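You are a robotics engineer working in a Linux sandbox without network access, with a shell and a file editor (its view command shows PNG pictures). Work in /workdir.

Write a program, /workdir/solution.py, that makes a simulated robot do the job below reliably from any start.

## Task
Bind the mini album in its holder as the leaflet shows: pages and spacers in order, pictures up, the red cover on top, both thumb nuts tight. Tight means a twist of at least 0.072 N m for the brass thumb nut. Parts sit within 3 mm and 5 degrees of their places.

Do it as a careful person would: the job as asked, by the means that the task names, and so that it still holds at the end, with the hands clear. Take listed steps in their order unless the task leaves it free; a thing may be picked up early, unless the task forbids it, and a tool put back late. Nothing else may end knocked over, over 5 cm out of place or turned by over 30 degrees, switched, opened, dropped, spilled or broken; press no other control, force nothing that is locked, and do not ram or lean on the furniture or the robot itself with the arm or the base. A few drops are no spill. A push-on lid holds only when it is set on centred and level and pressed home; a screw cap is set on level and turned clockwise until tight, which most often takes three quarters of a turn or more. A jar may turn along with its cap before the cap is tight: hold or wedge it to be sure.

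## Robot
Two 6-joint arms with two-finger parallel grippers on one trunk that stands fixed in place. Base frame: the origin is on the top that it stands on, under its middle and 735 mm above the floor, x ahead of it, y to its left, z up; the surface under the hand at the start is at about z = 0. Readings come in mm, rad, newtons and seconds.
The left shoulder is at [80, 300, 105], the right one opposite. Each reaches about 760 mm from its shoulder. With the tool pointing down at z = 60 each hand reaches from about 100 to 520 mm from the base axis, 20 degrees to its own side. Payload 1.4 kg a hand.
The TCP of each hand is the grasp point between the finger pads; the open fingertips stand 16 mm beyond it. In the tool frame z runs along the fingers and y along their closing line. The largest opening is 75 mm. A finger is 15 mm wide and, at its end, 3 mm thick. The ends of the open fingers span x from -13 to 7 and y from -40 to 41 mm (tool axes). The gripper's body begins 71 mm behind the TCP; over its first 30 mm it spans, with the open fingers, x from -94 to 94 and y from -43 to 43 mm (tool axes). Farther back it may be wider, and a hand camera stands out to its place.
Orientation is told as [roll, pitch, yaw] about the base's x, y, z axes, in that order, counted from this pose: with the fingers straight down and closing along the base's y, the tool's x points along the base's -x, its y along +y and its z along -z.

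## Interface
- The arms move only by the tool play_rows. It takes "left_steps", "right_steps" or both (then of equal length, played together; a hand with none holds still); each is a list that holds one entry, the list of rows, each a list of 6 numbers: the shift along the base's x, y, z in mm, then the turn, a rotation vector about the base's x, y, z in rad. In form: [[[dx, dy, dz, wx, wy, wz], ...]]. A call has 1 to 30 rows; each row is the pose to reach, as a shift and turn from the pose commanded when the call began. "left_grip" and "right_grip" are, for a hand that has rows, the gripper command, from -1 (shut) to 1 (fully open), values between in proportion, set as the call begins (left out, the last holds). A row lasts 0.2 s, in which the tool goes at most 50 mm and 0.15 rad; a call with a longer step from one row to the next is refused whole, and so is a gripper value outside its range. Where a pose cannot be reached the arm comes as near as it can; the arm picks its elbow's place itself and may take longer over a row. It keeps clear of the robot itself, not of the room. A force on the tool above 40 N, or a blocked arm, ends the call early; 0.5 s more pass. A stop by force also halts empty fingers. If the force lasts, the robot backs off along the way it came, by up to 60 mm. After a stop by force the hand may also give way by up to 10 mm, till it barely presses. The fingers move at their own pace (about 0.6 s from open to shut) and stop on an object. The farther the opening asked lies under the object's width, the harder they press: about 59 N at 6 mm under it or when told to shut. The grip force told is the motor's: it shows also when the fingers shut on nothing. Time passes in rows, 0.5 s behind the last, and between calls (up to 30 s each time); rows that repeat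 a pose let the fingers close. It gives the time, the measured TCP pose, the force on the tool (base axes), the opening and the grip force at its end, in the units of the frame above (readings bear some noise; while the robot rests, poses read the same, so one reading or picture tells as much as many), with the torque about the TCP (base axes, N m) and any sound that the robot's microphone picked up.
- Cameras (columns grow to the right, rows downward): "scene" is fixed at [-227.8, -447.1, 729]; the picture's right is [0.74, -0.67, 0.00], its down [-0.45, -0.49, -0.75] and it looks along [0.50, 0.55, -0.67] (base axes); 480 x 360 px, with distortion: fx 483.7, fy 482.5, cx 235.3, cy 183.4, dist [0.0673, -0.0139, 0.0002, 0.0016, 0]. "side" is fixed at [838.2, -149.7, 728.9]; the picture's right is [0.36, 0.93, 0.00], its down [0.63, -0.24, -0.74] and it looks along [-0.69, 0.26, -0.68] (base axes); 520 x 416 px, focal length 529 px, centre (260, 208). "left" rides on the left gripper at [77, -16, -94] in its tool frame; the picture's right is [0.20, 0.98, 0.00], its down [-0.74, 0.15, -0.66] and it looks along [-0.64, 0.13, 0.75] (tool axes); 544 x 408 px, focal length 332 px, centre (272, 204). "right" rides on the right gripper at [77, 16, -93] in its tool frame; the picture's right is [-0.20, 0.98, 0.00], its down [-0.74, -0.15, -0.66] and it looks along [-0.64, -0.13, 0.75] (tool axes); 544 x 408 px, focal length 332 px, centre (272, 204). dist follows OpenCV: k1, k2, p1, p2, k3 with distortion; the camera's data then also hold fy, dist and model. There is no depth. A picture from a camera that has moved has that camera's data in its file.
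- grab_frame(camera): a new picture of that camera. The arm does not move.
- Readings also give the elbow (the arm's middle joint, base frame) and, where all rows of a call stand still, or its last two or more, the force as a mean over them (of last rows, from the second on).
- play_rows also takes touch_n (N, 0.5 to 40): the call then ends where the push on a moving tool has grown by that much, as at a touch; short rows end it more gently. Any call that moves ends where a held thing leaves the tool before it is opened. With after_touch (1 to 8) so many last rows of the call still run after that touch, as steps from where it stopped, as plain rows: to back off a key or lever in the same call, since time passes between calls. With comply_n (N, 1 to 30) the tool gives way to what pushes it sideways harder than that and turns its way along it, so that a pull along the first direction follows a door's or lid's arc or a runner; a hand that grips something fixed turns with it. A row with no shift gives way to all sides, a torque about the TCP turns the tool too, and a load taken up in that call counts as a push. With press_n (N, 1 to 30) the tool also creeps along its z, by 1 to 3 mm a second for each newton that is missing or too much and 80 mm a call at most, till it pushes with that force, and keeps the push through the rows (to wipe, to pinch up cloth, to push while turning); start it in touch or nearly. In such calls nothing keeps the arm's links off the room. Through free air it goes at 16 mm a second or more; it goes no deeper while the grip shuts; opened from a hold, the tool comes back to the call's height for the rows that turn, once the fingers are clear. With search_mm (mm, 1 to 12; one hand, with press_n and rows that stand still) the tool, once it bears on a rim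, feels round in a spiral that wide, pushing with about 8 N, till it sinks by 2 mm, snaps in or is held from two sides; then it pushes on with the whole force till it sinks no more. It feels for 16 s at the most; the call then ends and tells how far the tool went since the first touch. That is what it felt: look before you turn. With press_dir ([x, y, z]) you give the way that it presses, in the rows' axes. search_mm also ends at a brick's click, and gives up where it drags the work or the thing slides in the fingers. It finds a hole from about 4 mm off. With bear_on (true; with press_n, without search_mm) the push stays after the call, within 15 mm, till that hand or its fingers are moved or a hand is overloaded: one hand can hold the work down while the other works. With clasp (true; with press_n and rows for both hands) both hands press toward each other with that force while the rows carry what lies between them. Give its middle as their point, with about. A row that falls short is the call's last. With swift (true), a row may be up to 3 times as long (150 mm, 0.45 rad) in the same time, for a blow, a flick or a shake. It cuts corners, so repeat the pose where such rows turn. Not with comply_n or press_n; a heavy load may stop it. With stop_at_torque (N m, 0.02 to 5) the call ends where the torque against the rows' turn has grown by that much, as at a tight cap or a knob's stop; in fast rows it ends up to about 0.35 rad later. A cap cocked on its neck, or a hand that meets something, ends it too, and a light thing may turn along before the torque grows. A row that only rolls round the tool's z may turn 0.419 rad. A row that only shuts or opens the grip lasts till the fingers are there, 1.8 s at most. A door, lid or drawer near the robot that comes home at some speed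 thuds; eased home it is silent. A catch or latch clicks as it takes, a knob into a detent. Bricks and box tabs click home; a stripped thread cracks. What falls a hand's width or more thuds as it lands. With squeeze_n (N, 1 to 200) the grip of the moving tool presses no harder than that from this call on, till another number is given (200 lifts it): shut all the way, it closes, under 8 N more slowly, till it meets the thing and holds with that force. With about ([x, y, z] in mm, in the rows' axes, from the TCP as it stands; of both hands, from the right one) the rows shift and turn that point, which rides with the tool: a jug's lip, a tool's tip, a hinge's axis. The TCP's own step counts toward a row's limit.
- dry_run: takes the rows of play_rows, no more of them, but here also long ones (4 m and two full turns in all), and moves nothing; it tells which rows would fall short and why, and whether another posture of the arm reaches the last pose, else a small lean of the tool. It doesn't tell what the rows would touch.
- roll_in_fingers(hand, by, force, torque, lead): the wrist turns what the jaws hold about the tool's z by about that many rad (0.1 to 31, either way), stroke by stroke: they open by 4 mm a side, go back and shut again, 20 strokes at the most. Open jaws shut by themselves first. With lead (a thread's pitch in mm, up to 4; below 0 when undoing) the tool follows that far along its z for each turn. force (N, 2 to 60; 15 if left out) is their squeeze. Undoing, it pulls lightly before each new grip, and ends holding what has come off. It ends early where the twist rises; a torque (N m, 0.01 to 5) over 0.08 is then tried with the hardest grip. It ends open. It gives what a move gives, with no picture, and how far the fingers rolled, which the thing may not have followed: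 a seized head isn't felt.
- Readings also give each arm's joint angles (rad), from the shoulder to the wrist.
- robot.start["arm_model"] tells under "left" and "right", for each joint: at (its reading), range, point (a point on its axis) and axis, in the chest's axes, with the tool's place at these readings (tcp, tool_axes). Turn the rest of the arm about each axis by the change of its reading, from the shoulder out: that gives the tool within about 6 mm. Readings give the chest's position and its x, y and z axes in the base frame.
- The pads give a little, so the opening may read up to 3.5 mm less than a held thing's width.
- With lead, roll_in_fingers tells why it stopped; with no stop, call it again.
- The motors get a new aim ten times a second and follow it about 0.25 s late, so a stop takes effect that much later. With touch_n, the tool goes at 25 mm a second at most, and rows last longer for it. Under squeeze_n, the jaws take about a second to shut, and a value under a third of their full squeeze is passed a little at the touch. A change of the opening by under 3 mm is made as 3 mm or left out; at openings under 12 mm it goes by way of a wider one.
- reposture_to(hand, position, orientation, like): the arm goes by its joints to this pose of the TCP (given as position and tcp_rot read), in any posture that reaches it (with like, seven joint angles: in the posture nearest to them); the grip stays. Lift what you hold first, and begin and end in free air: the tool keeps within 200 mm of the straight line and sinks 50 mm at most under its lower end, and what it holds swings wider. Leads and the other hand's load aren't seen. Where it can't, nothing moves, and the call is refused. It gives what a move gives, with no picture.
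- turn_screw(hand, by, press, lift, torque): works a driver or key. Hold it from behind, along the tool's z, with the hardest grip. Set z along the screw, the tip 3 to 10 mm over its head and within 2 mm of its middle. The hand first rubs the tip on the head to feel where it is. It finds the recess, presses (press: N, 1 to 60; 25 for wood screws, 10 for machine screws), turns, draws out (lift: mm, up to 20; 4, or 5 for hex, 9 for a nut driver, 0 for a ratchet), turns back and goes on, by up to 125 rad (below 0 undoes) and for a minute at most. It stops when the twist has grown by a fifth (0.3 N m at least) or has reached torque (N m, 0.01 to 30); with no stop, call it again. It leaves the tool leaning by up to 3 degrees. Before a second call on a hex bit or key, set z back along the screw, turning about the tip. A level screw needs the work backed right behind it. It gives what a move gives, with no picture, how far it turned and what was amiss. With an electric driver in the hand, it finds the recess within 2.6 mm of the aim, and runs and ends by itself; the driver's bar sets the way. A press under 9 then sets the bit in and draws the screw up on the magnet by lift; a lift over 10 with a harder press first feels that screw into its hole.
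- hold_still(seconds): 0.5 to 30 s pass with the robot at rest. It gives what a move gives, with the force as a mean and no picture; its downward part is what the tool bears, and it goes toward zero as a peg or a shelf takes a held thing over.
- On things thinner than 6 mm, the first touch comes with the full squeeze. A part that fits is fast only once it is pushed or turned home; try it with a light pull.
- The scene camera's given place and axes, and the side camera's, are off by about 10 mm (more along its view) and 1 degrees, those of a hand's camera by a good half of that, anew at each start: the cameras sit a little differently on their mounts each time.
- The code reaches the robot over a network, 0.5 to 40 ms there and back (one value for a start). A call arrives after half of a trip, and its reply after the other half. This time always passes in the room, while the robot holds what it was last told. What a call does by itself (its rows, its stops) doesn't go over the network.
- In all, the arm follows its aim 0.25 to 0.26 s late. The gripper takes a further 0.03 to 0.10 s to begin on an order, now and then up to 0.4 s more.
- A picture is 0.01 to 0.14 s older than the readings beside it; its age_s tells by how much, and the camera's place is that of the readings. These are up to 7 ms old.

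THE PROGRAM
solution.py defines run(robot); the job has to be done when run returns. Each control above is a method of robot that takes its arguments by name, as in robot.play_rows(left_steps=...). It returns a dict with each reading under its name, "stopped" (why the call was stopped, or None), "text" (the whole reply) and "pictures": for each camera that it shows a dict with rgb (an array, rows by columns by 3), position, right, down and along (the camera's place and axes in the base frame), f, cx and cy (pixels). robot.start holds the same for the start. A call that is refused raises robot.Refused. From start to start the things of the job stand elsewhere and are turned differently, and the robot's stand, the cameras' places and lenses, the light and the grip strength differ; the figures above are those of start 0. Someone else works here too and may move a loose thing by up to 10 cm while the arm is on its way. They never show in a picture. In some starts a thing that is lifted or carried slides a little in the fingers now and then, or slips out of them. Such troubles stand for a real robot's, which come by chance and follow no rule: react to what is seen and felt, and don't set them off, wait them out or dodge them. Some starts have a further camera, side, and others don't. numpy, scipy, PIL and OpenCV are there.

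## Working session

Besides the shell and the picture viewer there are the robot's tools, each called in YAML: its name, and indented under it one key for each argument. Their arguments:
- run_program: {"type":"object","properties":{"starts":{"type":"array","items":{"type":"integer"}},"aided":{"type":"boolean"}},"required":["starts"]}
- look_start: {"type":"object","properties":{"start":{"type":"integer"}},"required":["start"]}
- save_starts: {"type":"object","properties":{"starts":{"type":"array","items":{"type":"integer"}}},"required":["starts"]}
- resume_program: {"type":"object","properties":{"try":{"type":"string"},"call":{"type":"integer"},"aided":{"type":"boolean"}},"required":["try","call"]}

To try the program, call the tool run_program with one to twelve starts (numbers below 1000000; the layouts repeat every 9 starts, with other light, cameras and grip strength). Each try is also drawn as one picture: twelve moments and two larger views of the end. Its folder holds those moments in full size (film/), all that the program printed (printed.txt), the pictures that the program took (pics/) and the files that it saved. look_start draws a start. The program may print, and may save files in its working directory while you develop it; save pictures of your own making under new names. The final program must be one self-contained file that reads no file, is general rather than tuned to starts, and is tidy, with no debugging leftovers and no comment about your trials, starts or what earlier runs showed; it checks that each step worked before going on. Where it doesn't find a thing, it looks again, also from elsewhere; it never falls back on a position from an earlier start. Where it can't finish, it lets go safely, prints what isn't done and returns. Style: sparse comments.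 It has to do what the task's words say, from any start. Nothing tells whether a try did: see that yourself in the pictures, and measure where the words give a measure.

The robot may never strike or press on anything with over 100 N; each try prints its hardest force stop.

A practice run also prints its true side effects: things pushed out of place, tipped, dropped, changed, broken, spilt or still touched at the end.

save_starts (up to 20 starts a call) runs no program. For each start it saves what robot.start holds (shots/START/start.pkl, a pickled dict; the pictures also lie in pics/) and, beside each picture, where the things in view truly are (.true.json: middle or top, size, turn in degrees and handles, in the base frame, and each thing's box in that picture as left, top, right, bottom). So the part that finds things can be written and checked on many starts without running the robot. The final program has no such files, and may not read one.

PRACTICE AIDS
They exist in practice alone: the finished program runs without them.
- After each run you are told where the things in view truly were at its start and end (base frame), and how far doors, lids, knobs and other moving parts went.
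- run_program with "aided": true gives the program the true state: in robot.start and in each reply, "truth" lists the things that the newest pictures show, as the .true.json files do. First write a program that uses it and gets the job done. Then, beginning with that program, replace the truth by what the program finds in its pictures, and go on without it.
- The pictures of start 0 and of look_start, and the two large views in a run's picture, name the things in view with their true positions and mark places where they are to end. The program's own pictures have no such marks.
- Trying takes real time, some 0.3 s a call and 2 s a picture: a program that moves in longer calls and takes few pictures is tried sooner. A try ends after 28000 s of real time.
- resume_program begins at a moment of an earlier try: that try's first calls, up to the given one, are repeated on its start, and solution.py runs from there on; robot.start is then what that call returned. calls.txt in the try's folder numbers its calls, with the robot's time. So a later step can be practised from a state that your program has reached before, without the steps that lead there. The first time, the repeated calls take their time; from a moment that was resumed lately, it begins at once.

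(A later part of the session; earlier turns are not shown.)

```bash
cd /workdir; cat src/e_job.py | head -520
```

```text
# ---------------------------------------------------------------- the job

SPACER, COVER, NUT = Sheet("spacer", "brown", 8.0), Sheet("red cover", "red"), Nut()
ORDER = [Sheet("blue page", "blue"), SPACER, Sheet("yellow page", "yellow"), SPACER, Sheet("pink page", "pink"), SPACER,
         Sheet("green page", "green"), SPACER, Sheet("title page", "white"), COVER]
POSTS = np.array([[-HOLE_X, HOLE_Y], [HOLE_X, HOLE_Y]])
FULL, THREAD_START = THICK * len(ORDER), 34.7
TIPS, GRIPPER_BODY = np.array([0, 0, TIP_Z]), box(102, 43, -101, -71, x=8)
CLEAR_Z, GIVE, TRIES = 70.0, 3.5, 8
SQUEEZE, TURNING_SQUEEZE, HINDERED = 30.0, 22.0, 10.0
SURELY_TIGHT, IDLE_TWIST, NUT_DEPTH, NUT_OPENING = 1.7 * 0.072, 0.06, 7.5, 32.0
LYING, ASTRAY = spread(6, 6, 0.3, 0.004, 0.004, 0.1), spread(6, 6, 5, 0.06, 0.06, 0.1)
SWINGING = spread(0.03, 0.08, 0.12, 0.001, 0.02, 0.002)
TABLE = np.array([(x, y, REST_Z) for x in range(110, 490, 25) for y in range(-320, 490, 25)])
ASIDE = [(0, 0), (0, 0), (0, 0.7), (0, -0.7), (0.7, 0), (-0.7, 0), (0.9, 0.9), (-0.9, -0.9), (-0.9, 0.9), (0.9, -0.9),
         (0, 1.4), (0, -1.4), (1.5, 0), (-1.5, 0)]


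class Part:
    """A loose thing at the pose T where it was last seen, from eye; it is astray if it may lie at any height and tilt.

    held and grasped are its present and its expected pose in the hand's frame; seat is its place
    in the back cover's frame, at height 0.
    """

    def __init__(self, thing, T, merit, astray, eye):
        self.thing, self.T, self.merit, self.astray, self.eye = thing, T, merit, astray, eye
        self.sure, self.promise = False, 80 * (merit - 0.5)
        self.held = self.grasped = self.yaw = None
        self.seat = flat(0, HOLE_Y - thing.hole_y, thing.height)

    def confirms(self, other):
        """A drawing on the leaflet may pass for a part, but not at the same spot from two places."""
        agree = norm(self.T[:2, 3] - other.T[:2, 3]) < (16 if self.thing.is_page else 8)
        return agree and norm(self.eye - other.eye) > 40 and self.merit + other.merit > 1.5

    @property
    def opening(self):
        return min(75, self.thing.width + (11 if self.astray and self.thing is not NUT else 18))

    @property
    def corners(self):
        return apply(self.T, self.thing.hull)

    def clear_over(self, hand):
        """A hand raised till it is clear of the part and would carry it over the posts."""
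        z = self.corners[:, 2]
        return with_tips_at(hand, max(CLEAR_Z + max(0, apply(hand, TIPS)[2] - z.min()), z.max() + 20))

    @property
    def middle(self):
        """The point of the underside that lies between the holes, in the hand's frame."""
        return apply(self.held, self.thing.holes.mean(0) - (0, 0, self.thing.height))


def grip_pose(along, pitch, yaw, depth):
    """The hand in a part's frame, its lowest fingertip corner this far under the part's top."""
    return flat(0, 0, 0, yaw) @ tool((-along, 0, 5.7 * abs(math.sin(pitch)) - depth), 0, pitch) @ pose(-TIPS)


def with_tips_at(hand, z):
    return raised(hand, z - apply(hand, TIPS)[2])


def in_view(camera, points):
    """Which points show well, above the fingers."""
    x, y, z = apply(inv(camera), points).T
    return (np.abs(x) < np.minimum(0.62 * z, 140)) & (y > -0.5 * z) & (y < -0.08 * z)


class Job:
    def __init__(self, robot):
        self.robot, self.calibration, self.holder = robot, Calibration(), Holder()
        self.arms = [Arm(robot, side, self.calibration) for side in ("left", "right")]
        self.parts, self.vacated, self.todo, self.cover_shift = [], [], ORDER + [NUT, NUT], np.eye(4)
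        self.busy = self.in_hand = self.on_posts = self.last_place = None
        self.rear, self.leeway, self.trouble_spots = 0.0, 8.0, []

    @property
    def back_cover(self):
        return self.calibration.holder @ self.cover_shift

    def park(self, arm):
        """A stop of one arm sets the other's command to its reading, so the resting arm's is left there."""
        arm.travel(tool((300, 330 * arm.sign, 120), 0, -0.1))
        arm.play([arm.told])

    def take_turn(self, arm):
        if self.busy not in (None, arm):
            self.park(self.busy)
        self.busy = arm

    # The holder

    def find_holder(self, arm, shot):
        centre = flat(*shot.ray_to(shot.centre - (0, 70), HOLDER_Z)[0])
        starts = [T for z in (0, -14, 14) for T in shot.search(self.holder, raised(centre, z), 130, self.holder.yaws, 3, 2.5)]
        found = [shot.fit(self.holder, T, spread(15, 15, 15, 0.07, 0.07, 0.1), (9, 6, 4, 3, 2, 1.5, 1.5)) for T in starts]
        fit = max(found, key=lambda f: f.support * min(f.visible, 0.6))
        print("   holder", arm.side, round(fit.support, 2), round(fit.visible, 2), fit.T[:3, 3])  # DEV
        if fit.support < 0.8 or fit.visible < 0.5:
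            return False
        if self.calibration.first_seen is None:
            self.calibration.first_seen = flat(*fit.T[:2, 3], HOLDER_Z, yaw_of(fit.T))
        arm.learn(shot, fit, self.calibration.holder, None)
        return True

    def sight_holder(self, arm, shot, pushed=False):
        """Corrects the calibration by what shows of the holder."""
        if pushed:
            self.calibration.loosen(arm.index)
        expected = self.calibration.holder
        doubt = arm.doubt(expected, None)[1]
        view = shot.without(expected, [box(61, 30, 0, self.holder.stack)]) if self.holder.stack else shot
        if self.holder.stack == FULL:
            view = view.without(expected, [box(9, 9, FULL, POST_HEIGHT + 6, x, y) for x, y in POSTS])
        starts = [expected]
        if doubt[0, 0] + doubt[1, 1] > 3:
            starts += view.search(self.holder, expected, 14, np.radians([-3, -1.5, 0, 1.5, 3]), 2)
        fit = view.best_fit(self.holder, starts, doubt, expected)
        if fit.support < 0.8 and not pushed:
            return self.sight_holder(arm, shot, True)
        self.robot.note("holder", arm=arm.side, shot=view, fit=fit, thing=self.holder.stack, off=diff(inv(expected) @ fit.T, np.eye(4)))  # DEV
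        if fit.support > 0.65 and fit.good.sum() > 12:
            arm.learn(view, fit, expected, None)
            shot.T = view.T
        else: print("   holder not seen", round(fit.support, 2), fit.good.sum())  # DEV

    def sight_posts(self, shot, bare_from):
        """Finds where the back cover lies within its play in the holder."""
        posts, holder = Posts(bare_from), self.calibration.holder
        doubt = spread(0.8, 0.5, 0.02, 0.001, 0.001, 0.003)
        starts = [holder @ flat(x, y, 0) for x in (-1, 0, 1) for y in (-0.6, 0, 0.6)]
        fit = max((shot.fit(posts, T, doubt, (2, 1.5, 1.5), holder) for T in starts), key=lambda f: f.good.sum())
        self.robot.note("posts", shot=shot, fit=fit, thing=bare_from)  # DEV
        print("   posts", round(fit.support, 2), round(fit.visible, 2), diff(inv(holder) @ fit.T, np.eye(4))[[0, 1, 5]] * [1, 1, 1e3])  # DEV
        found = fit.support > 0.72 and fit.visible > 0.4
        shift = diff(inv(holder) @ fit.T, np.eye(4)) if found else diff(self.cover_shift, np.eye(4)) / 2
        self.cover_shift = flat(*np.clip(shift[:2], -1, 1), 0, shift[5])

    def get_bearings(self, arm):
        """Finds the camera's place on the hand, then the holder."""
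        self.take_turn(arm)
        pictures = []
        for x, y, pitch in ((330, 300, 0), (260, 290, 0.1), (300, 200, -0.1), (220, 160, 0.1)):
            arm.travel(tool((x, y * arm.sign, 125), 0, pitch), grip=75)
            arm.look()
            pictures.append(arm.picture)
        arm.find_mount(pictures)
        for aside in ((0, 0), (50, -30), (-20, -70), (50, 70), (-20, -150), (80, -130)):
            if self.calibration.first_seen is None:
                x, y = np.add((220, 70), aside)
            else:
                x, y, _ = apply(self.calibration.holder, (-45 + 0.3 * aside[0], 20 * arm.sign + 0.3 * aside[1], 0))
            arm.travel(tool((x, y, 115), 0, -0.1))
            if self.find_holder(arm, arm.look()):
                break
        else:
            raise Trouble("the holder was not found")
        for x, y, z, yaw in ((-55, 35, 100, 0.25), (-35, 0, 78, 0), (-60, 5, 80, -0.3)):
            arm.travel(self.calibration.holder @ tool((x, y * arm.sign, z), yaw * arm.sign, -0.1))
            self.sight_holder(arm, arm.look())

    # Finding the parts

    def spot(self, arm, shot, thing, starts, astray):
        """Fits a thing from each pose; gives merit, fit and that pose, the best first."""
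        found = []
        for T in starts:
            fit = shot.best_fit(thing, [T], arm.doubt(T, ASTRAY if astray else LYING)[1], T, (6, 4, 3, 2, 1.5))
            holes = fit.support_of(1) if thing is NUT else fit.support_of(4, 5)
            colour = shot.colour_match(thing, fit.T) + (0.3 if thing.is_page else 0.55)
            found.append(((0.7 * fit.support + 0.3 * holes) * min(1.0, 0.4 + fit.visible) * min(1.0, colour), fit, T))
        return sorted(found, key=lambda entry: -entry[0])

    def off_posts(self, thing, T):
        """How far a thing's holes are from the posts, seen from above."""
        holes = apply(inv(self.back_cover) @ T, thing.holes)[:, None, :2]
        return np.linalg.norm(holes - POSTS, axis=2).min(1).max()

    def is_loose(self, thing, T):
        """Whether a thing at this pose is neither in the album nor within the holder or the table."""
        x, y, z = apply(inv(self.back_cover), T[:3, 3])
        if self.off_posts(thing, T) < 12:
            return thing is not NUT and z > self.holder.stack + 8
        return (abs(x) > 80 or abs(y) > 50 or z > 0) and apply(T, thing.hull)[:, 2].min() > -8

    def leaning(self, shot, thing):
        """Poses at any tilt that the next sheet may have where it was last handled."""
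        if thing is NUT or thing is not self.todo[0] or self.last_place is None:
            return []
        spots = [np.r_[self.last_place, REST_Z / 2]]
        if norm(self.last_place - self.back_cover[:2, 3]) < 80:
            spots.append(np.r_[self.last_place, HOLDER_Z + self.holder.stack])
        return [T for spot in spots if shot.sees(np.eye(4), [spot])[0] for T in shot.search_leaning(thing, spot, 10)]

    def gather(self, arm, shot, things, astray):
        """Notes the things of these kinds that a picture shows."""
        x, y, _ = shot.ray_to(shot.centre - (0, 70), 0)[0]
        for part in self.parts:
            part.promise *= 0.5 if in_view(shot.T, part.T[:3, 3]) else 1
        for thing in things:
            grounds = (0, REST_Z, HOLDER_Z + self.holder.stack) if astray else (thing.ground,)
            starts = [T for z in grounds for T in shot.search(thing, flat(x, y, z + thing.height), 150, thing.yaws, 5,
                                                               1.2 if thing is NUT else 2.0)]
            noted = []
            for merit, fit, start in self.spot(arm, shot, thing, starts + self.leaning(shot, thing), astray):
                self.robot.note("spot", arm=arm.side, thing=thing.name, merit=merit, T=fit.T, support=fit.support, visible=fit.visible)  # DEV
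                near = [p for p in self.parts
                        if p.thing is thing and norm(p.T[:2, 3] - fit.T[:2, 3]) < (60 if thing.is_page else 22)]
                if merit < 0.6 or not self.is_loose(thing, fit.T) or any(p in noted for p in near):
                    continue
                T = arm.learn(shot, fit, start, LYING) if merit > 0.8 and thing.is_page and not astray else fit.T
                new = Part(thing, T, merit, astray, shot.T[:3, 3])
                part = max([new] + near, key=lambda p: min(p.merit, 0.85))
                part.sure = any(p.sure or new.confirms(p) for p in near)
                self.parts = [p for p in self.parts if p not in near] + [part]
                noted.append(part)
        # In a glare, a coloured page looks white.
        coloured = [p.T[:2, 3] for p in self.parts if p.sure and p.thing.is_page and p.thing.colour != "white"]
        self.parts = [p for p in self.parts if p.thing.colour != "white" or all(norm(p.T[:2, 3] - c) > 30 for c in coloured)]

    def found(self, thing):
        return [part for part in self.parts if part.thing is thing and part.sure]

    def missing(self):
        return [thing for thing in dict.fromkeys(self.todo) if len(self.found(thing)) < self.todo.count(thing)]

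    def outlooks(self, arm):
        """Poses, high over the things, from which an arm's camera looks over the table."""
        views = []
        for bearing in np.arange(-1.5, 1.6, 0.3):
            for reach in (180, 255, 330):
                x, y = arm.chain.point[0, :2] + reach * np.array([math.cos(bearing), math.sin(bearing)])
                if 160 < x < 340 and -30 < y * arm.sign < 440:
                    views += [tool((x, y, 115), bearing, -0.15) @ flat(0, 0, 0, roll) for roll in (-1.8, -0.9, 0, 0.9, 1.8)]
        return views

    def survey(self, astray):
        """Looks over the table until all parts are found, each time where most is left to see."""
        unseen, self.parts = np.ones(len(TABLE)), [part for part in self.parts if part.sure]
        if self.last_place is not None:
            unseen += 4 * np.exp(-(np.linalg.norm(TABLE[:, :2] - self.last_place, axis=1) / 110) ** 2)
        for arm in sorted(self.arms, key=lambda other: other is not self.busy):
            views = self.outlooks(arm)
            while views and self.missing():
                doubtful = [p for p in self.parts if not p.sure and p.thing in self.missing()]
                points = np.vstack([TABLE] + [p.T[:3, 3] for p in doubtful])
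                own_side = (points[:, 1] - self.calibration.holder[1, 3]) * arm.sign > -60
                weights = np.r_[unseen, [p.promise for p in doubtful]] * own_side
                gains = np.array([weights[in_view(view @ arm.mount, points)].sum() for view in views])
                if gains.max() < 8:
                    break
                ways = np.array([norm(diff(view, arm.hand) * ([1 / 200] * 3 + [0.4] * 3)) for view in views])
                view = views.pop(int((gains / (1 + 0.4 * ways)).argmax()))
                self.take_turn(arm)
                if arm.is_free(view):
                    arm.travel(view, grip=75)
                    shot = arm.look()
                    self.gather(arm, shot, self.missing(), astray)
                    unseen[in_view(shot.T, TABLE)] *= 0.1
                    print("   view", arm.side, view[:2, 3], round(yaw_of(view), 1), round(gains.max()), [(p.thing.name[:3], round(p.promise), round(p.merit, 2)) for p in self.parts if not p.sure], [t.name[:3] for t in self.missing()])  # DEV

    # Picking up

    def seat(self, part, height):
        """A part's pose on the posts, its underside this far over the back cover."""
        return raised(self.back_cover @ part.seat, height)

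    def clearance(self, points):
        """How far these points stay from the holder, the stack and the posts."""
        x, y, z = apply(inv(self.calibration.holder), points).T
        outside = ((np.abs(x) - 77, np.abs(y) - 46, z), (np.abs(x) - 60, np.abs(y) - 29, z - self.holder.stack),
                   (np.abs(np.abs(x) - HOLE_X) - 6, np.abs(y - HOLE_Y) - 4, z - POST_HEIGHT))
        return np.linalg.norm(np.maximum(outside, 0), axis=1).min()

    def crowding(self, hand, opening):
        """How near the hand comes to the album, and to the leaflet that leans back behind the parts."""
        fingers = apply(hand, np.vstack(Fingers(opening).hulls()))
        body = np.vstack([fingers, apply(hand, GRIPPER_BODY)])
        reach = (body[:, 0] - 0.5 * body[:, 2]).max() - self.rear
        return max(0, 10 - self.clearance(fingers)) / 3 + max(0, reach - 12) / 10

    def is_barred(self, part, hand):
        """Whether the album or the table keeps the fingers from closing on a sheet that lies astray."""
        if not part.astray or part.thing is NUT:
            return False
        fingers = apply(raised(hand, GIVE), np.vstack(Fingers(part.opening).hulls()))
        lowest = part.corners[:, 2].min()
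        return fingers[:, 2].min() < lowest < REST_Z / 2 or part.T[2, 2] < 0.8 or self.clearance(fingers) < 0.5

    def grips(self, part):
        """The ways to take a part, as cost, the part's yaw in its seat and the hand in the part's frame."""
        thing = part.thing
        if thing is NUT:
            # Held crosswise, the gripper's long body keeps off the leaflet.
            return [(1.5 * math.cos(yaw_of(part.T) + yaw) ** 2, -yaw, grip_pose(0, 0, yaw, NUT_DEPTH))
                    for yaw in np.radians(np.arange(0, 360, 15))]
        alongs = {24: 0, 10: 0.8, -8: 1.6, -22: 2.0} if thing.is_page else {8: 0, -4: 0.6}
        if part.astray:
            alongs.update({26: 1.5, -26: 2.5, 40: 3, -40: 3.5, 52: 4, -52: 4.5})
        pitches = (-0.35, -0.2, -0.1, 0, 0.15, 0.3, 0.45)
        over_stack = SHANK_HEIGHT - 4.8 - self.holder.stack - (0 if thing.is_page else PHOTO)
        depth = THICK + np.clip(0 if part.astray else over_stack, 0.4, 3.0)
        return [(cost + 2 * abs(pitch + 0.05), 0 if thing.is_page else yaw, grip_pose(along, pitch, yaw, depth))
                for yaw in (0, math.pi) for along, cost in alongs.items() for pitch in pitches]

    def can_reach(self, arm, hand):
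        """Whether the hand gets down to a pose, with some leeway toward the robot."""
        inward = arm.chain.point[0, :2] - hand[:2, 3]
        nearer, above = pose(np.r_[self.leeway * inward / norm(inward), 0]), with_tips_at(hand, CLEAR_Z)
        return arm.is_free(above, nearer @ above, nearer @ raised(hand, -4))

    def plan(self, part):
        """The arm and the grip that suit both where a part lies and the holder, if there are any."""
        ranked = []
        for arm in self.arms:
            seat, shoulder = self.nut_seat(arm) if part.thing is NUT else part.seat, arm.chain.point[0, :2]
            for cost, yaw, grip in self.grips(part):
                hand = part.T @ grip
                room = float(norm(part.T[:2, 3] - shoulder) < 540 and not self.is_barred(part, hand))
                over = raised(self.back_cover @ seat, POST_HEIGHT + 10) @ flat(0, 0, 0, yaw) @ grip
                for goal in (over, part.clear_over(hand), hand):
                    room = min(room, arm.solve(goal)[2]) if room > 0.04 else room
                if room > 0.04:
                    cost += norm(over[:2, 3] - shoulder) / 150 + max(0, norm(hand[:2, 3] - shoulder) - 380) / 70
                    cost += 0.15 * abs(arm.solve(hand)[1][5]) + 12 * max(0, 0.18 - room)
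                    cost += self.crowding(hand, part.opening)
                    cost += 2.5 * part.astray * sum(norm(hand[:2, 3] - spot) < 14 for spot in self.trouble_spots)
                    ranked.append((cost, arm, yaw, grip, seat))
        for cost, arm, yaw, grip, seat in sorted(ranked, key=lambda entry: entry[0]):
            self.take_turn(arm)
            if self.can_reach(arm, part.T @ grip):
                print(part.thing.name, arm.side, part.T[:3, 3], apply(grip, TIPS), "pitch", round(-math.asin(grip[0, 2]), 2), "cost", round(cost, 2), "crowding", round(self.crowding(part.T @ grip, part.opening), 2), "normal", part.T[:3, 2] * 100)  # DEV
                part.T, part.seat = part.T @ flat(0, 0, 0, -yaw), seat
                return arm, flat(0, 0, 0, yaw) @ grip
        return None, None

    def relocate(self, arm, part, half):
        """Finds a part again near where it was."""
        shot, thing = arm.look(), part.thing
        around = part.T if part.astray else flat(*part.T[:2, 3], thing.ground + thing.height, yaw_of(part.T))
        yaws = thing.yaws if thing is NUT else np.radians(np.arange(-half, half + 1, 2) * 0.7)
        starts = shot.search(thing, around, half, yaws, 3)
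        merit, fit, start = max((self.spot(arm, shot, thing, starts, astray)[0] for astray in {False, part.astray}),
                                key=lambda entry: entry[0])
        self.robot.note("part", arm=arm.side, shot=shot, fit=fit, thing=thing, merit=merit)  # DEV
        if merit < 0.5:
            self.vacated = []
            raise Trouble(f"the {thing.name} is not where it was")
        part.T = fit.T if part.astray else arm.learn(shot, fit, start, LYING)

    def lower(self, arm, goal, step):
        """Lowers the empty hand; if it is hindered, later grips keep farther from the robot."""
        arm.go(goal, step=step)
        if norm(arm.force) > HINDERED:
            self.leeway += 6
            raise Trouble(f"something is in the {arm.side} hand's way")

    def pick(self, arm, part, grip):
        thing = part.thing
        arm.travel(part.clear_over(part.T @ grip), grip=part.opening)
        self.relocate(arm, part, 20)
        self.lower(arm, part.T @ raised(grip, 16), 12)
        self.relocate(arm, part, 5)
        limits = (1.2, 1.2 if part.astray else 0.8, 0.02, 4 * thing.aim_limits[3])
        arm.settle(part.T @ raised(grip, 16), TIPS, (2.5, 3, 0.03, 1.5 * limits[3]))
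        self.lower(arm, part.T @ grip, 4)
        for _ in range(3):
            arm.settle(part.T @ grip, TIPS, limits)
            self.relocate(arm, part, 3)
            if arm.excess(part.T @ grip, TIPS, limits).max() < 1.3:
                break
        print("   grasp error", arm.error(part.T @ grip, TIPS) * [1, 1, 1, 1e3, 1e3, 1e3])  # DEV
        if arm.excess(part.T @ grip, TIPS, limits).max() > 3.5:
            raise Trouble(f"the fingers do not get round the {thing.name}")
        arm.grip(0, SQUEEZE)
        part.held = part.grasped = moved(inv(grip), diff(inv(arm.hand) @ part.T, inv(grip)) * (1, 0, 1, 1, 1, 0))
        self.in_hand, above = part, part.clear_over(arm.hand)
        arm.go(raised(arm.hand, 12), step=4)
        arm.go(above)
        self.sight_held(arm, part, arm.look())

    def holds(self, arm):
        return self.in_hand is not None and abs(arm.gap - self.in_hand.thing.width) < 5

    def sight_held(self, arm, part, shot, pierced=False):
        """Finds how a part sits in the fingers. Once the posts blur its holes, it is expected only to swing a little."""
        thing, expected = part.thing, arm.hand @ part.grasped
        if pierced:
            shot = shot.without(expected, [box(4, 4, -THICK, 8, x, y) for x, y, _ in thing.holes], 0)
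            fit = shot.fit(thing, arm.hand @ part.held, SWINGING, (3, 2, 1.5, 1.5), expected)
        else:
            fit = shot.best_fit(thing, [arm.hand @ part.held], thing.in_grip, expected)
        if fit.support < (0.6 if pierced else 0.8):
            starts = [arm.hand @ pose(TIPS + (x, 0, z), turn((0, swing, 0))) @ pose(-TIPS) @ part.held
                      for x in range(-9, 10, 3) for z in (0, 2) for swing in (-0.14, 0, 0.14)]
            fits = [shot.fit(thing, T, thing.in_grip + thing.sliding) for T in starts]
            slid = max(fits, key=lambda f: f.support * f.visible)
            print("   slid?", round(fit.support, 2), round(slid.support, 2), diff(inv(expected) @ slid.T, np.eye(4)) * [1, 1, 1, 1e3, 1e3, 1e3])  # DEV
            if slid.support > fit.support + 0.12:
                print(f"The {thing.name} has shifted in the fingers.")
                fit, part.grasped = slid, inv(arm.hand) @ slid.T
        self.robot.note("held", arm=arm.side, shot=shot, fit=fit, thing=thing, off=diff(inv(expected) @ fit.T, np.eye(4)))  # DEV
        if fit.support < 0.5 or not self.holds(arm):
            raise Trouble(f"the {thing.name} is not right in the fingers")
        part.held = inv(arm.hand) @ fit.T

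    def put_down(self, arm, part, T):
        hand = raised(T, 1.5) @ inv(part.held)
        arm.travel(with_tips_at(hand, CLEAR_Z))
        arm.go(hand, step=8)
        arm.grip(part.opening)
        self.in_hand, part.T = None, T
        self.parts.append(part)
        arm.go(with_tips_at(arm.hand, CLEAR_Z), step=8)

    def take(self, thing):
        """Picks up a part. A sheet that can only be had by an end is first moved to a free place on a rest."""
        for second_grip in (False, True):
            part = max(self.found(thing), key=lambda p: (p.astray, p.merit))
            self.parts.remove(part)
            self.last_place = part.T[:2, 3]
            arm, grip = self.plan(part)
            if arm is None:
                if part.astray and thing is not NUT:
                    self.dislodge(part)
                raise Trouble(f"the {thing.name} could not be gripped where it lay")
            self.pick(arm, part, grip)
            by_end = not second_grip and not -30 < apply(grip, TIPS)[0] < (5 if thing.is_page else 30)
            places = [T for half, T in self.vacated if by_end and half == thing.half]
            places.sort(key=lambda T: norm(T[:2, 3] - arm.chain.point[0, :2]))
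            place = next((T for T in places if 190 < norm(T[:2, 3] - arm.chain.point[0, :2]) < 480
                          and self.can_reach(arm, T @ inv(part.held))), None)
            if place is None:
                self.vacated += [(thing.half, part.T)] if thing is not NUT and not part.astray else []
                return arm, part
            self.vacated = [entry for entry in self.vacated if entry[1] is not place]
            self.put_down(arm, part, place)
            part.astray = False

    # Freeing a sheet that the fingers cannot get round

    def end_pushes(self, part):
        """Pushes along a sheet's length after which it can be gripped, as cost, fingertips' spot and way."""
        pushes, grips = [], self.grips(part)
        for end, length in grid((-1, 1), (15, 30, 45)):
            way = -end * length * np.r_[part.T[:2, 0], 0]
            shifted = Part(part.thing, pose(way) @ part.T, part.merit, True, part.eye)
            if self.clearance(shifted.corners + (0, 0, 4)) >= min(0.5, self.clearance(part.corners + (0, 0, 4))):
                if not all(self.is_barred(shifted, shifted.T @ grip) for _, _, grip in grips):
                    spot = apply(part.T, (end * (HALF_LENGTH + 10), 0, -THICK - 2))
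                    pushes.append((length / 15, spot, way * (1 + 4 / length)))
        return pushes

    def drags(self, part):
        """Drags down a sheet's slope, or else away from the holder, by pressing near its trailing edge."""
        across = part.T[:3, 1]
        slope = abs(across[2])
        back = np.sign(across[2] if slope > 0.1 else across @ (self.back_cover[:3, 3] - part.T[:3, 3]))
        way = np.r_[(slope * part.T[:3, 2] - back * across)[:2], 0]
        return [(4 + abs(x) / 25, apply(part.T, (x, back * (part.thing.half - 8 * part.T[2, 2]), 0)), 30 * way / norm(way))
                for x in (-40, -20, 0, 20, 40)]

    def dislodge(self, part):
        """Shifts a sheet with the shut fingers, which follow down whatever they rest on."""
        ranked = []
        for cost, spot, way in self.end_pushes(part) + self.drags(part):
            for yaw in np.arange(8) * math.pi / 4:
                hand = tool(spot, math.atan2(way[1], way[0]) + yaw) @ pose(-TIPS)
                effort = cost + 0.3 * abs(math.cos(yaw)) + 2 * self.crowding(raised(hand, 4), 0)
                effort += 2 * sum(norm(spot[:2] + way[:2] - tried) < 14 for tried in self.trouble_spots)
                ranked += [(effort + norm(spot[:2] - arm.chain.point[0, :2]) / 150, arm, hand, way, cost > 3.5) for arm in self.arms]
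        for _, arm, hand, way, pressing in sorted(ranked, key=lambda entry: entry[0]):
            path = part.clear_over(hand), hand, pose(way) @ hand
            if min(arm.solve(goal)[2] for goal in path) > 0.04:
                self.take_turn(arm)
                if arm.is_free(*path):
                    break
        else:
            raise Trouble(f"the {part.thing.name} is out of reach")
        print("   dislodge", arm.side, pressing, part.T[:3, 3], "normal", part.T[:3, 2] * 100, "at", apply(hand, TIPS), "way", way, "yaw", yaw_of(hand))  # DEV
        arm.travel(path[0], grip=75)
        spot = apply(inv(part.T) @ hand, TIPS)
        with contextlib.suppress(Trouble):
            self.relocate(arm, part, 12)
        hand = pose(apply(part.T, spot) - apply(hand, TIPS)) @ hand
        arm.go(raised(hand, 10), step=6, grip=0)
        arm.settle(raised(hand, 8), TIPS, (1.5, 2, 0.04, 0.1), 3)
        floor = 0 if pressing else max(0, apply(hand, TIPS)[2])
        for share in np.r_[0, 0, np.linspace(0, 1, 2 + int(norm(way) / 4))]:
            arm.go(with_tips_at(pose(share * way) @ hand, max(apply(arm.hand, TIPS)[2] - 4, floor)), step=3, unhindered=False)
            print("     dragging", apply(arm.hand, TIPS), arm.force)  # DEV
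        self.last_place = part.T[:2, 3] + way[:2]

    # Threading

    def sight_both(self, arm, part, pushed=False):
        """Looks at the held part and the holder; gives the picture."""
        shot = arm.look()
        self.sight_held(arm, part, shot, pushed and part.thing is not NUT)
        self.sight_holder(arm, shot.without(arm.hand @ part.held, [part.thing.hull], 3), pushed)
        shot.T = arm.hand @ arm.mount
        return shot

    def hand_for(self, part, height, shift=(0, 0, 0)):
        return pose(shift) @ self.seat(part, height) @ inv(part.held)

    def heights(self, arm, part):
        """How far the lower rims of a held part's holes are over the back cover."""
        return apply(inv(self.back_cover) @ arm.hand @ part.held, part.thing.holes)[:, 2] - part.thing.height

    def poised(self, arm, part, step, height, aside):
        """The hand at a height from which a dip of the shoulder alone centres the holes at a step of the posts."""
        twist = arm.jacobian(part.middle)[:, 1]
        twist, level = twist / twist[2], self.hand_for(part, step)
        centre = apply(level, part.middle)
        tilt = turn(twist[3:] * (height - part.thing.threaded - 1))
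```

```bash
cd /workdir; sed -n 520,810p src/e_job.py
```

```text
        tilt = turn(twist[3:] * (height - part.thing.threaded - 1))
        return pose(centre + twist[:3] * (height - step) + aside, tilt) @ pose(-centre) @ level

    def dip(self, arm, part, height):
        for _ in range(3):
            drop = self.heights(arm, part).mean() - height
            if drop > 1.2:
                arm.lift(-min(drop, 7), part.middle)

    def poise_over_posts(self, arm, part):
        thing = part.thing
        above, aside = (20, (0, 0, 0)) if thing is NUT else (12, (-12, -42, 0))
        arm.travel(self.hand_for(part, POST_HEIGHT + above, aside))
        shot = self.sight_both(arm, part)
        self.sight_posts(shot.without(arm.hand @ part.held, [thing.hull]), self.holder.stack + 2)
        if arm.solve(self.hand_for(part, POST_HEIGHT))[2] < 0.02:
            raise Trouble(f"the {thing.name} has swung too far in the fingers")
        arm.go(self.poised(arm, part, POST_HEIGHT, POST_HEIGHT + 8, 0), step=8)
        goal = self.poised(arm, part, POST_HEIGHT, POST_HEIGHT + 5, 0)
        arm.settle(goal, part.middle, (1, 1.5, 0.03, 2 * thing.aim_limits[3]), 3)

    def thread(self, arm, part):
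        """Works a part over the posts' tips, and a sheet then over the step where their shanks begin.

        At each step it aims and dips; a part that catches is lifted and aimed a little aside. Resting on
        the shanks, it also shows how much too high, and so too near the camera, it has been seen.
        """
        thing = part.thing
        catches, pressed_at, touched, looks, too_high = {POST_HEIGHT: 0, SHANK_HEIGHT: 0}, None, False, 0, 0.4
        for _ in range(90):
            shot = self.sight_both(arm, part, touched)
            heights, looks = self.heights(arm, part), looks + 1
            print("   at", (apply(inv(self.back_cover) @ arm.hand @ part.held, thing.holes) - apply(part.seat, thing.holes)).ravel(), arm.force, pressed_at or "")  # DEV
            if heights.max() < thing.threaded and self.off_posts(thing, arm.hand @ part.held) < 3:
                print("  through", *catches.values())  # DEV
                return
            at_tips = thing is NUT or heights.max() > POST_HEIGHT - 1.5
            step, under, highest = (POST_HEIGHT, 5.5, 6) if at_tips else (SHANK_HEIGHT, 3.3, 4.5)
            caught = pressed_at == step
            catches[step] += caught
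            if catches[step] == len(ASIDE):
                break
            aside = np.r_[ASIDE[catches[step]], 0]
            if not at_tips:
                too_high = np.clip(heights.max() - step - 0.15, -0.5, 1.2) if caught else too_high
                sight = apply(arm.hand, part.middle) - shot.T[:3, 3]
                aside = aside + too_high * sight / sight[2] * (1, 1, 0)
                if heights.max() < 34:
                    self.sight_posts(shot, heights.max() + THICK + 1)
            if caught and np.ptp(heights) > 2 and catches[step] % 3:
                arm.rub(arm.error(self.hand_for(part, step - 3.3, aside), part.middle), part.middle)
                continue
            height = np.clip(heights.mean(), step + 2.7 + np.ptp(heights) / 2, step + highest)
            goal = self.poised(arm, part, step, height, aside)
            print("     excess", arm.excess(goal, part.middle, thing.aim_limits), aside[:2])  # DEV
            allowed = 1 + 0.2 * looks * (1 if at_tips else looks)
            if not caught and arm.excess(goal, part.middle, thing.aim_limits).max() < allowed:
                part.grasped = part.grasped if touched else part.held
                self.dip(arm, part, step - under)
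                pressed_at, touched, looks = step, True, 0
                continue
            if caught:
                arm.lift(step + 3.5 - heights.mean(), part.middle)
            arm.settle(goal, part.middle, thing.aim_limits)
            pressed_at = None
        raise Trouble(f"the {thing.name} does not go onto the posts")

    def lay(self, arm, part):
        """Lowers a threaded sheet until the fingertips are just over the stack, and lets it go."""
        height = self.holder.stack + 4.8 + (0 if part.thing.is_page else PHOTO)
        if self.heights(arm, part).mean() > height + 2:
            arm.go(self.hand_for(part, height, (0, -0.3, 0)), step=3)
        arm.grip(part.thing.width + 10)
        self.in_hand = None
        arm.go(with_tips_at(arm.hand, CLEAR_Z), step=8)

    def is_seated(self, arm, part):
        """Whether a sheet lies in its place on the stack, as seen from up to three places."""
        below = self.holder.stack
        self.holder.stack = below + THICK
        for view in (None, (-45, 15, 0), (-35, -15, 0)):
            if view:
                arm.travel(self.back_cover @ tool(np.add(view, (0, 0, 80)), 0, -0.1), grip=75)
            shot = arm.look()
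            self.sight_holder(arm, shot, True)
            self.sight_posts(shot, below + THICK + 2)
            expected = self.seat(part, below)
            fit = shot.best_fit(part.thing, [expected], spread(0.7, 0.7, 1, 0.02, 0.02, 0.01), expected)
            off = diff(fit.T, expected)
            self.robot.note("seated", arm=arm.side, shot=shot, fit=fit, thing=part.thing)  # DEV
            print("   seated", round(fit.support, 2), round(shot.colour_match(part.thing, fit.T), 2), off * [1, 1, 1, 1e3, 1e3, 1e3])  # DEV
            shows = fit.support > 0.65 and shot.colour_match(part.thing, fit.T) > 0.4
            if shows and abs(off[2]) < 1.8 and norm(off[3:]) < 0.06:
                return True
        self.holder.stack = below
        return False

    def rub_home(self, arm):
        """Rubs a sheet that hangs on the posts down with the shut fingers."""
        hand = self.back_cover @ flat(0, HOLE_Y, 0) @ grip_pose(0, -0.1, 0, 0)
        arm.travel(with_tips_at(hand, CLEAR_Z), grip=0)
        for height in np.arange(POST_HEIGHT + THICK, self.holder.stack, -4):
            arm.go(raised(hand, height), step=4)
            if arm.error(raised(hand, height), TIPS)[2] < -5:
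                break
            arm.rub(arm.error(raised(hand, height - 3), TIPS), TIPS)
        arm.go(with_tips_at(arm.hand, CLEAR_Z), step=8)

    def check_sheet(self, arm, part):
        if not self.is_seated(arm, part):
            self.rub_home(arm)
            if not self.is_seated(arm, part):
                self.on_posts = None
                raise Trouble(f"the {part.thing.name} is not in its place")

    # Nuts

    def stroke(self, arm, post):
        """The yaws between which a hand turns the nut on a post."""
        x, y, _ = apply(inv(self.back_cover), arm.chain.point[0])
        middle = math.atan2(HOLE_Y - y, post - x)
        return middle + 1.5, middle - 1.5

    def nut_seat(self, arm):
        """The next post, at a yaw from which the camera sees the holder's near corner."""
        post = POSTS[self.todo.count(NUT) % 2, 0]
        first, last = self.stroke(arm, post)
        outward = first + wrap(math.atan2(-HOLE_X, -post) - first + 1.5) - 1.5
        return flat(post, HOLE_Y, NUT_HEIGHT, np.clip(outward, last + 0.7, first))

    def swing(self, arm, part, yaw, height):
        """Turns the hand round the post to a yaw."""
        joints = []
        for part.yaw in np.linspace(part.yaw, yaw, 2 + int(abs(yaw - part.yaw) / 0.13))[1:]:
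            part.seat = flat(*part.seat[:3, 3], part.yaw)
            joints.append(arm.solve(self.hand_for(part, height))[1])
        arm.follow(joints, unhindered=arm.gap > NUT.width + 4)

    def sight_nut(self, arm, part, height, sure):
        """Looks at a nut on its post and gives its height; where that is sure, the nut serves as a landmark."""
        shot = arm.look()
        self.sight_holder(arm, shot, True)
        expected = self.seat(part, height)
        own = spread(0.3, 0.3, 0.6 if sure else 3, 0.01, 0.01, 0.01)
        starts = [expected] + [pose(way * axis) @ expected for axis in np.eye(3) for way in (-1.8, 1.8)]
        doubt = arm.doubt(expected, own)[1] + spread(1, 1, 0, 0, 0, 0)
        fit = shot.best_fit(NUT, starts, doubt, expected, (6, 4, 3, 2, 1.5))
        self.robot.note("nut", arm=arm.side, shot=shot, fit=fit, thing=NUT)  # DEV
        print("   nut", round(fit.support, 2), "expected", round(height, 1), diff(inv(expected) @ fit.T, np.eye(4))[:3], arm.error(self.hand_for(part, height), TIPS)[:3])  # DEV
        if fit.support < 0.5:
            raise Trouble("the thumb nut is not on its post")
        return height + (inv(expected) @ arm.learn(shot, fit, expected, own))[2, 3]

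    def grip_nut(self, arm, part, height, squeeze):
        self.sight_nut(arm, part, height, True)
        arm.settle(self.hand_for(part, height), TIPS, (1.0, 1.2, 0.03, 0.1), 4)
        arm.grip(0, squeeze)

    def return_to_nut(self, arm, part):
        """Takes hold of a nut that was left on its post, and gives its height."""
        part.held, self.on_posts = inv(grip_pose(0, 0, 0, NUT_DEPTH)), None
        arm.travel(with_tips_at(self.hand_for(part, FULL), CLEAR_Z + 5), grip=NUT_OPENING)
        height = np.clip(self.sight_nut(arm, part, (FULL + THREAD_START) / 2, False), FULL, THREAD_START)
        self.on_posts = part
        arm.go(self.hand_for(part, height), step=4)
        self.grip_nut(arm, part, height, TURNING_SQUEEZE)
        return height

    def tighten(self, arm, part, last, height, idle):
        """Turns on in short steps; gives the twist, beyond the wrist's own friction, that it reached more than once."""
        twists = [0.0, 0.0, 0.0]
        for yaw in np.arange(part.yaw - 0.3, last - 0.1, -0.3):
            self.swing(arm, part, yaw, height)
            print("   twist", arm.twist, "idle", idle, "gap", arm.gap)  # DEV
            twists = sorted(twists + [arm.twist - idle])
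            if twists[-3] > SURELY_TIGHT:
                break
        return twists[-2]

    def screw(self, arm, part):
        """Runs a nut down stroke by stroke; the squeeze limits the twist, for the fingers slip on the tight nut."""
        part.seat = self.nut_seat(arm)
        first, last = self.stroke(arm, part.seat[0, 3])
        part.yaw = view = last + (yaw_of(part.seat) - last) % (2 * math.pi)
        height = THREAD_START if self.holds(arm) else self.return_to_nut(arm, part)
        self.in_hand, idle, squeeze, twist = None, [IDLE_TWIST], TURNING_SQUEEZE, 0.0
        for _ in range(24):
            pressing = min(self.heights(arm, part)[0], height + 1) - 1.5
            drop = PITCH * (part.yaw - last) / (2 * math.pi)
            if height > FULL:
                self.swing(arm, part, last, pressing)
                idle += [arm.twist] if height > FULL + 1.5 else []
                print("   turned", round(height, 1), arm.twist, arm.gap)  # DEV
            else:
                twist = self.tighten(arm, part, last, pressing, np.median(idle))
                squeeze = min(36, squeeze + 2)
            height = max(FULL, height - drop)
            arm.grip(NUT_OPENING)
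            part.held = inv(grip_pose(0, 0, 0, NUT_DEPTH))
            if twist > SURELY_TIGHT:
                break
            self.swing(arm, part, first, height)
            self.grip_nut(arm, part, height, squeeze)
        else:
            raise Trouble("the thumb nut does not get tight")
        self.swing(arm, part, view, height + 3)
        if self.sight_nut(arm, part, height, False) > FULL + 2:
            raise Trouble("the thumb nut does not screw down")
        print(f"A thumb nut is down and was twisted with about {twist:.2f} N m.")
        arm.go(with_tips_at(arm.hand, CLEAR_Z + 10), step=8)

    # The whole

    def add(self, thing):
        """Puts the next thing on the album."""
        if self.on_posts is None:
            if thing in self.missing():
                self.survey(astray=True)
            if not self.found(thing):
                raise Trouble(f"the {thing.name} was not found")
            arm, part = self.take(thing)
            self.poise_over_posts(arm, part)
            self.thread(arm, part)
            self.on_posts = part
            if thing is not NUT:
                self.lay(arm, part)
        (self.screw if thing is NUT else self.check_sheet)(self.busy, self.on_posts)
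        self.on_posts = None

    def withdraw(self):
        """Gets the hand up into free air; a part that it still holds goes back to where it lay."""
        arm, part = self.busy, self.in_hand
        self.trouble_spots.append(arm.hand[:2, 3])
        if self.on_posts or not self.holds(arm):
            if part:
                self.last_place = (arm.hand @ part.held)[:2, 3]
            if part and self.off_posts(part.thing, arm.hand @ part.held) < 3:
                self.on_posts = part
            self.in_hand = None
            arm.grip(min(75, arm.gap + 12))
        arm.go(with_tips_at(arm.hand, max(CLEAR_Z + 10, apply(arm.hand, TIPS)[2])), step=8)
        if not arm.aim_known:
            arm.renew_aim()
        if self.in_hand:
            self.put_down(arm, part, part.T)

    def attempt(self, step, *arguments):
        """Runs a step; after a setback it withdraws the hand and tries again."""
        for setbacks in range(TRIES):
            try:
                if setbacks:
                    self.withdraw()
                return step(*arguments)
            except (Trouble, self.robot.Refused) as trouble:
                print(f"Setback: {trouble}.")
                self.robot.checkpoint(self, trouble=True)  # DEV
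                if setbacks == TRIES - 1:
                    raise

    def find_parts(self):
        for arm in self.arms:
            self.attempt(self.get_bearings, arm)
        self.attempt(self.survey, False)
        self.rear = max([apply(p.T, p.thing.hull)[:, 0].max() for p in self.parts if p.sure], default=0.0)
        for p in self.parts: print("   ", p.thing.name, p.T[:3, 3], round(math.degrees(yaw_of(p.T))), round(p.merit, 2), p.sure)  # DEV

    def bind(self):
        while self.todo:
            self.robot.checkpoint(self)  # DEV
            self.attempt(self.add, self.todo[0])
            self.todo.pop(0)
        self.attempt(self.park, self.busy)


def run(robot):
    job = Job(robot)
    try:
        job.find_parts()
        job.bind()
        print("The album is bound and both thumb nuts are tight.")
    except (Trouble, robot.Refused) as trouble:
        print(f"Stopped because {trouble}. Not done:", ", ".join(thing.name for thing in job.todo) or "clearing the hands")
        with contextlib.suppress(Trouble, robot.Refused):
            job.withdraw()
            job.park(job.busy)
```

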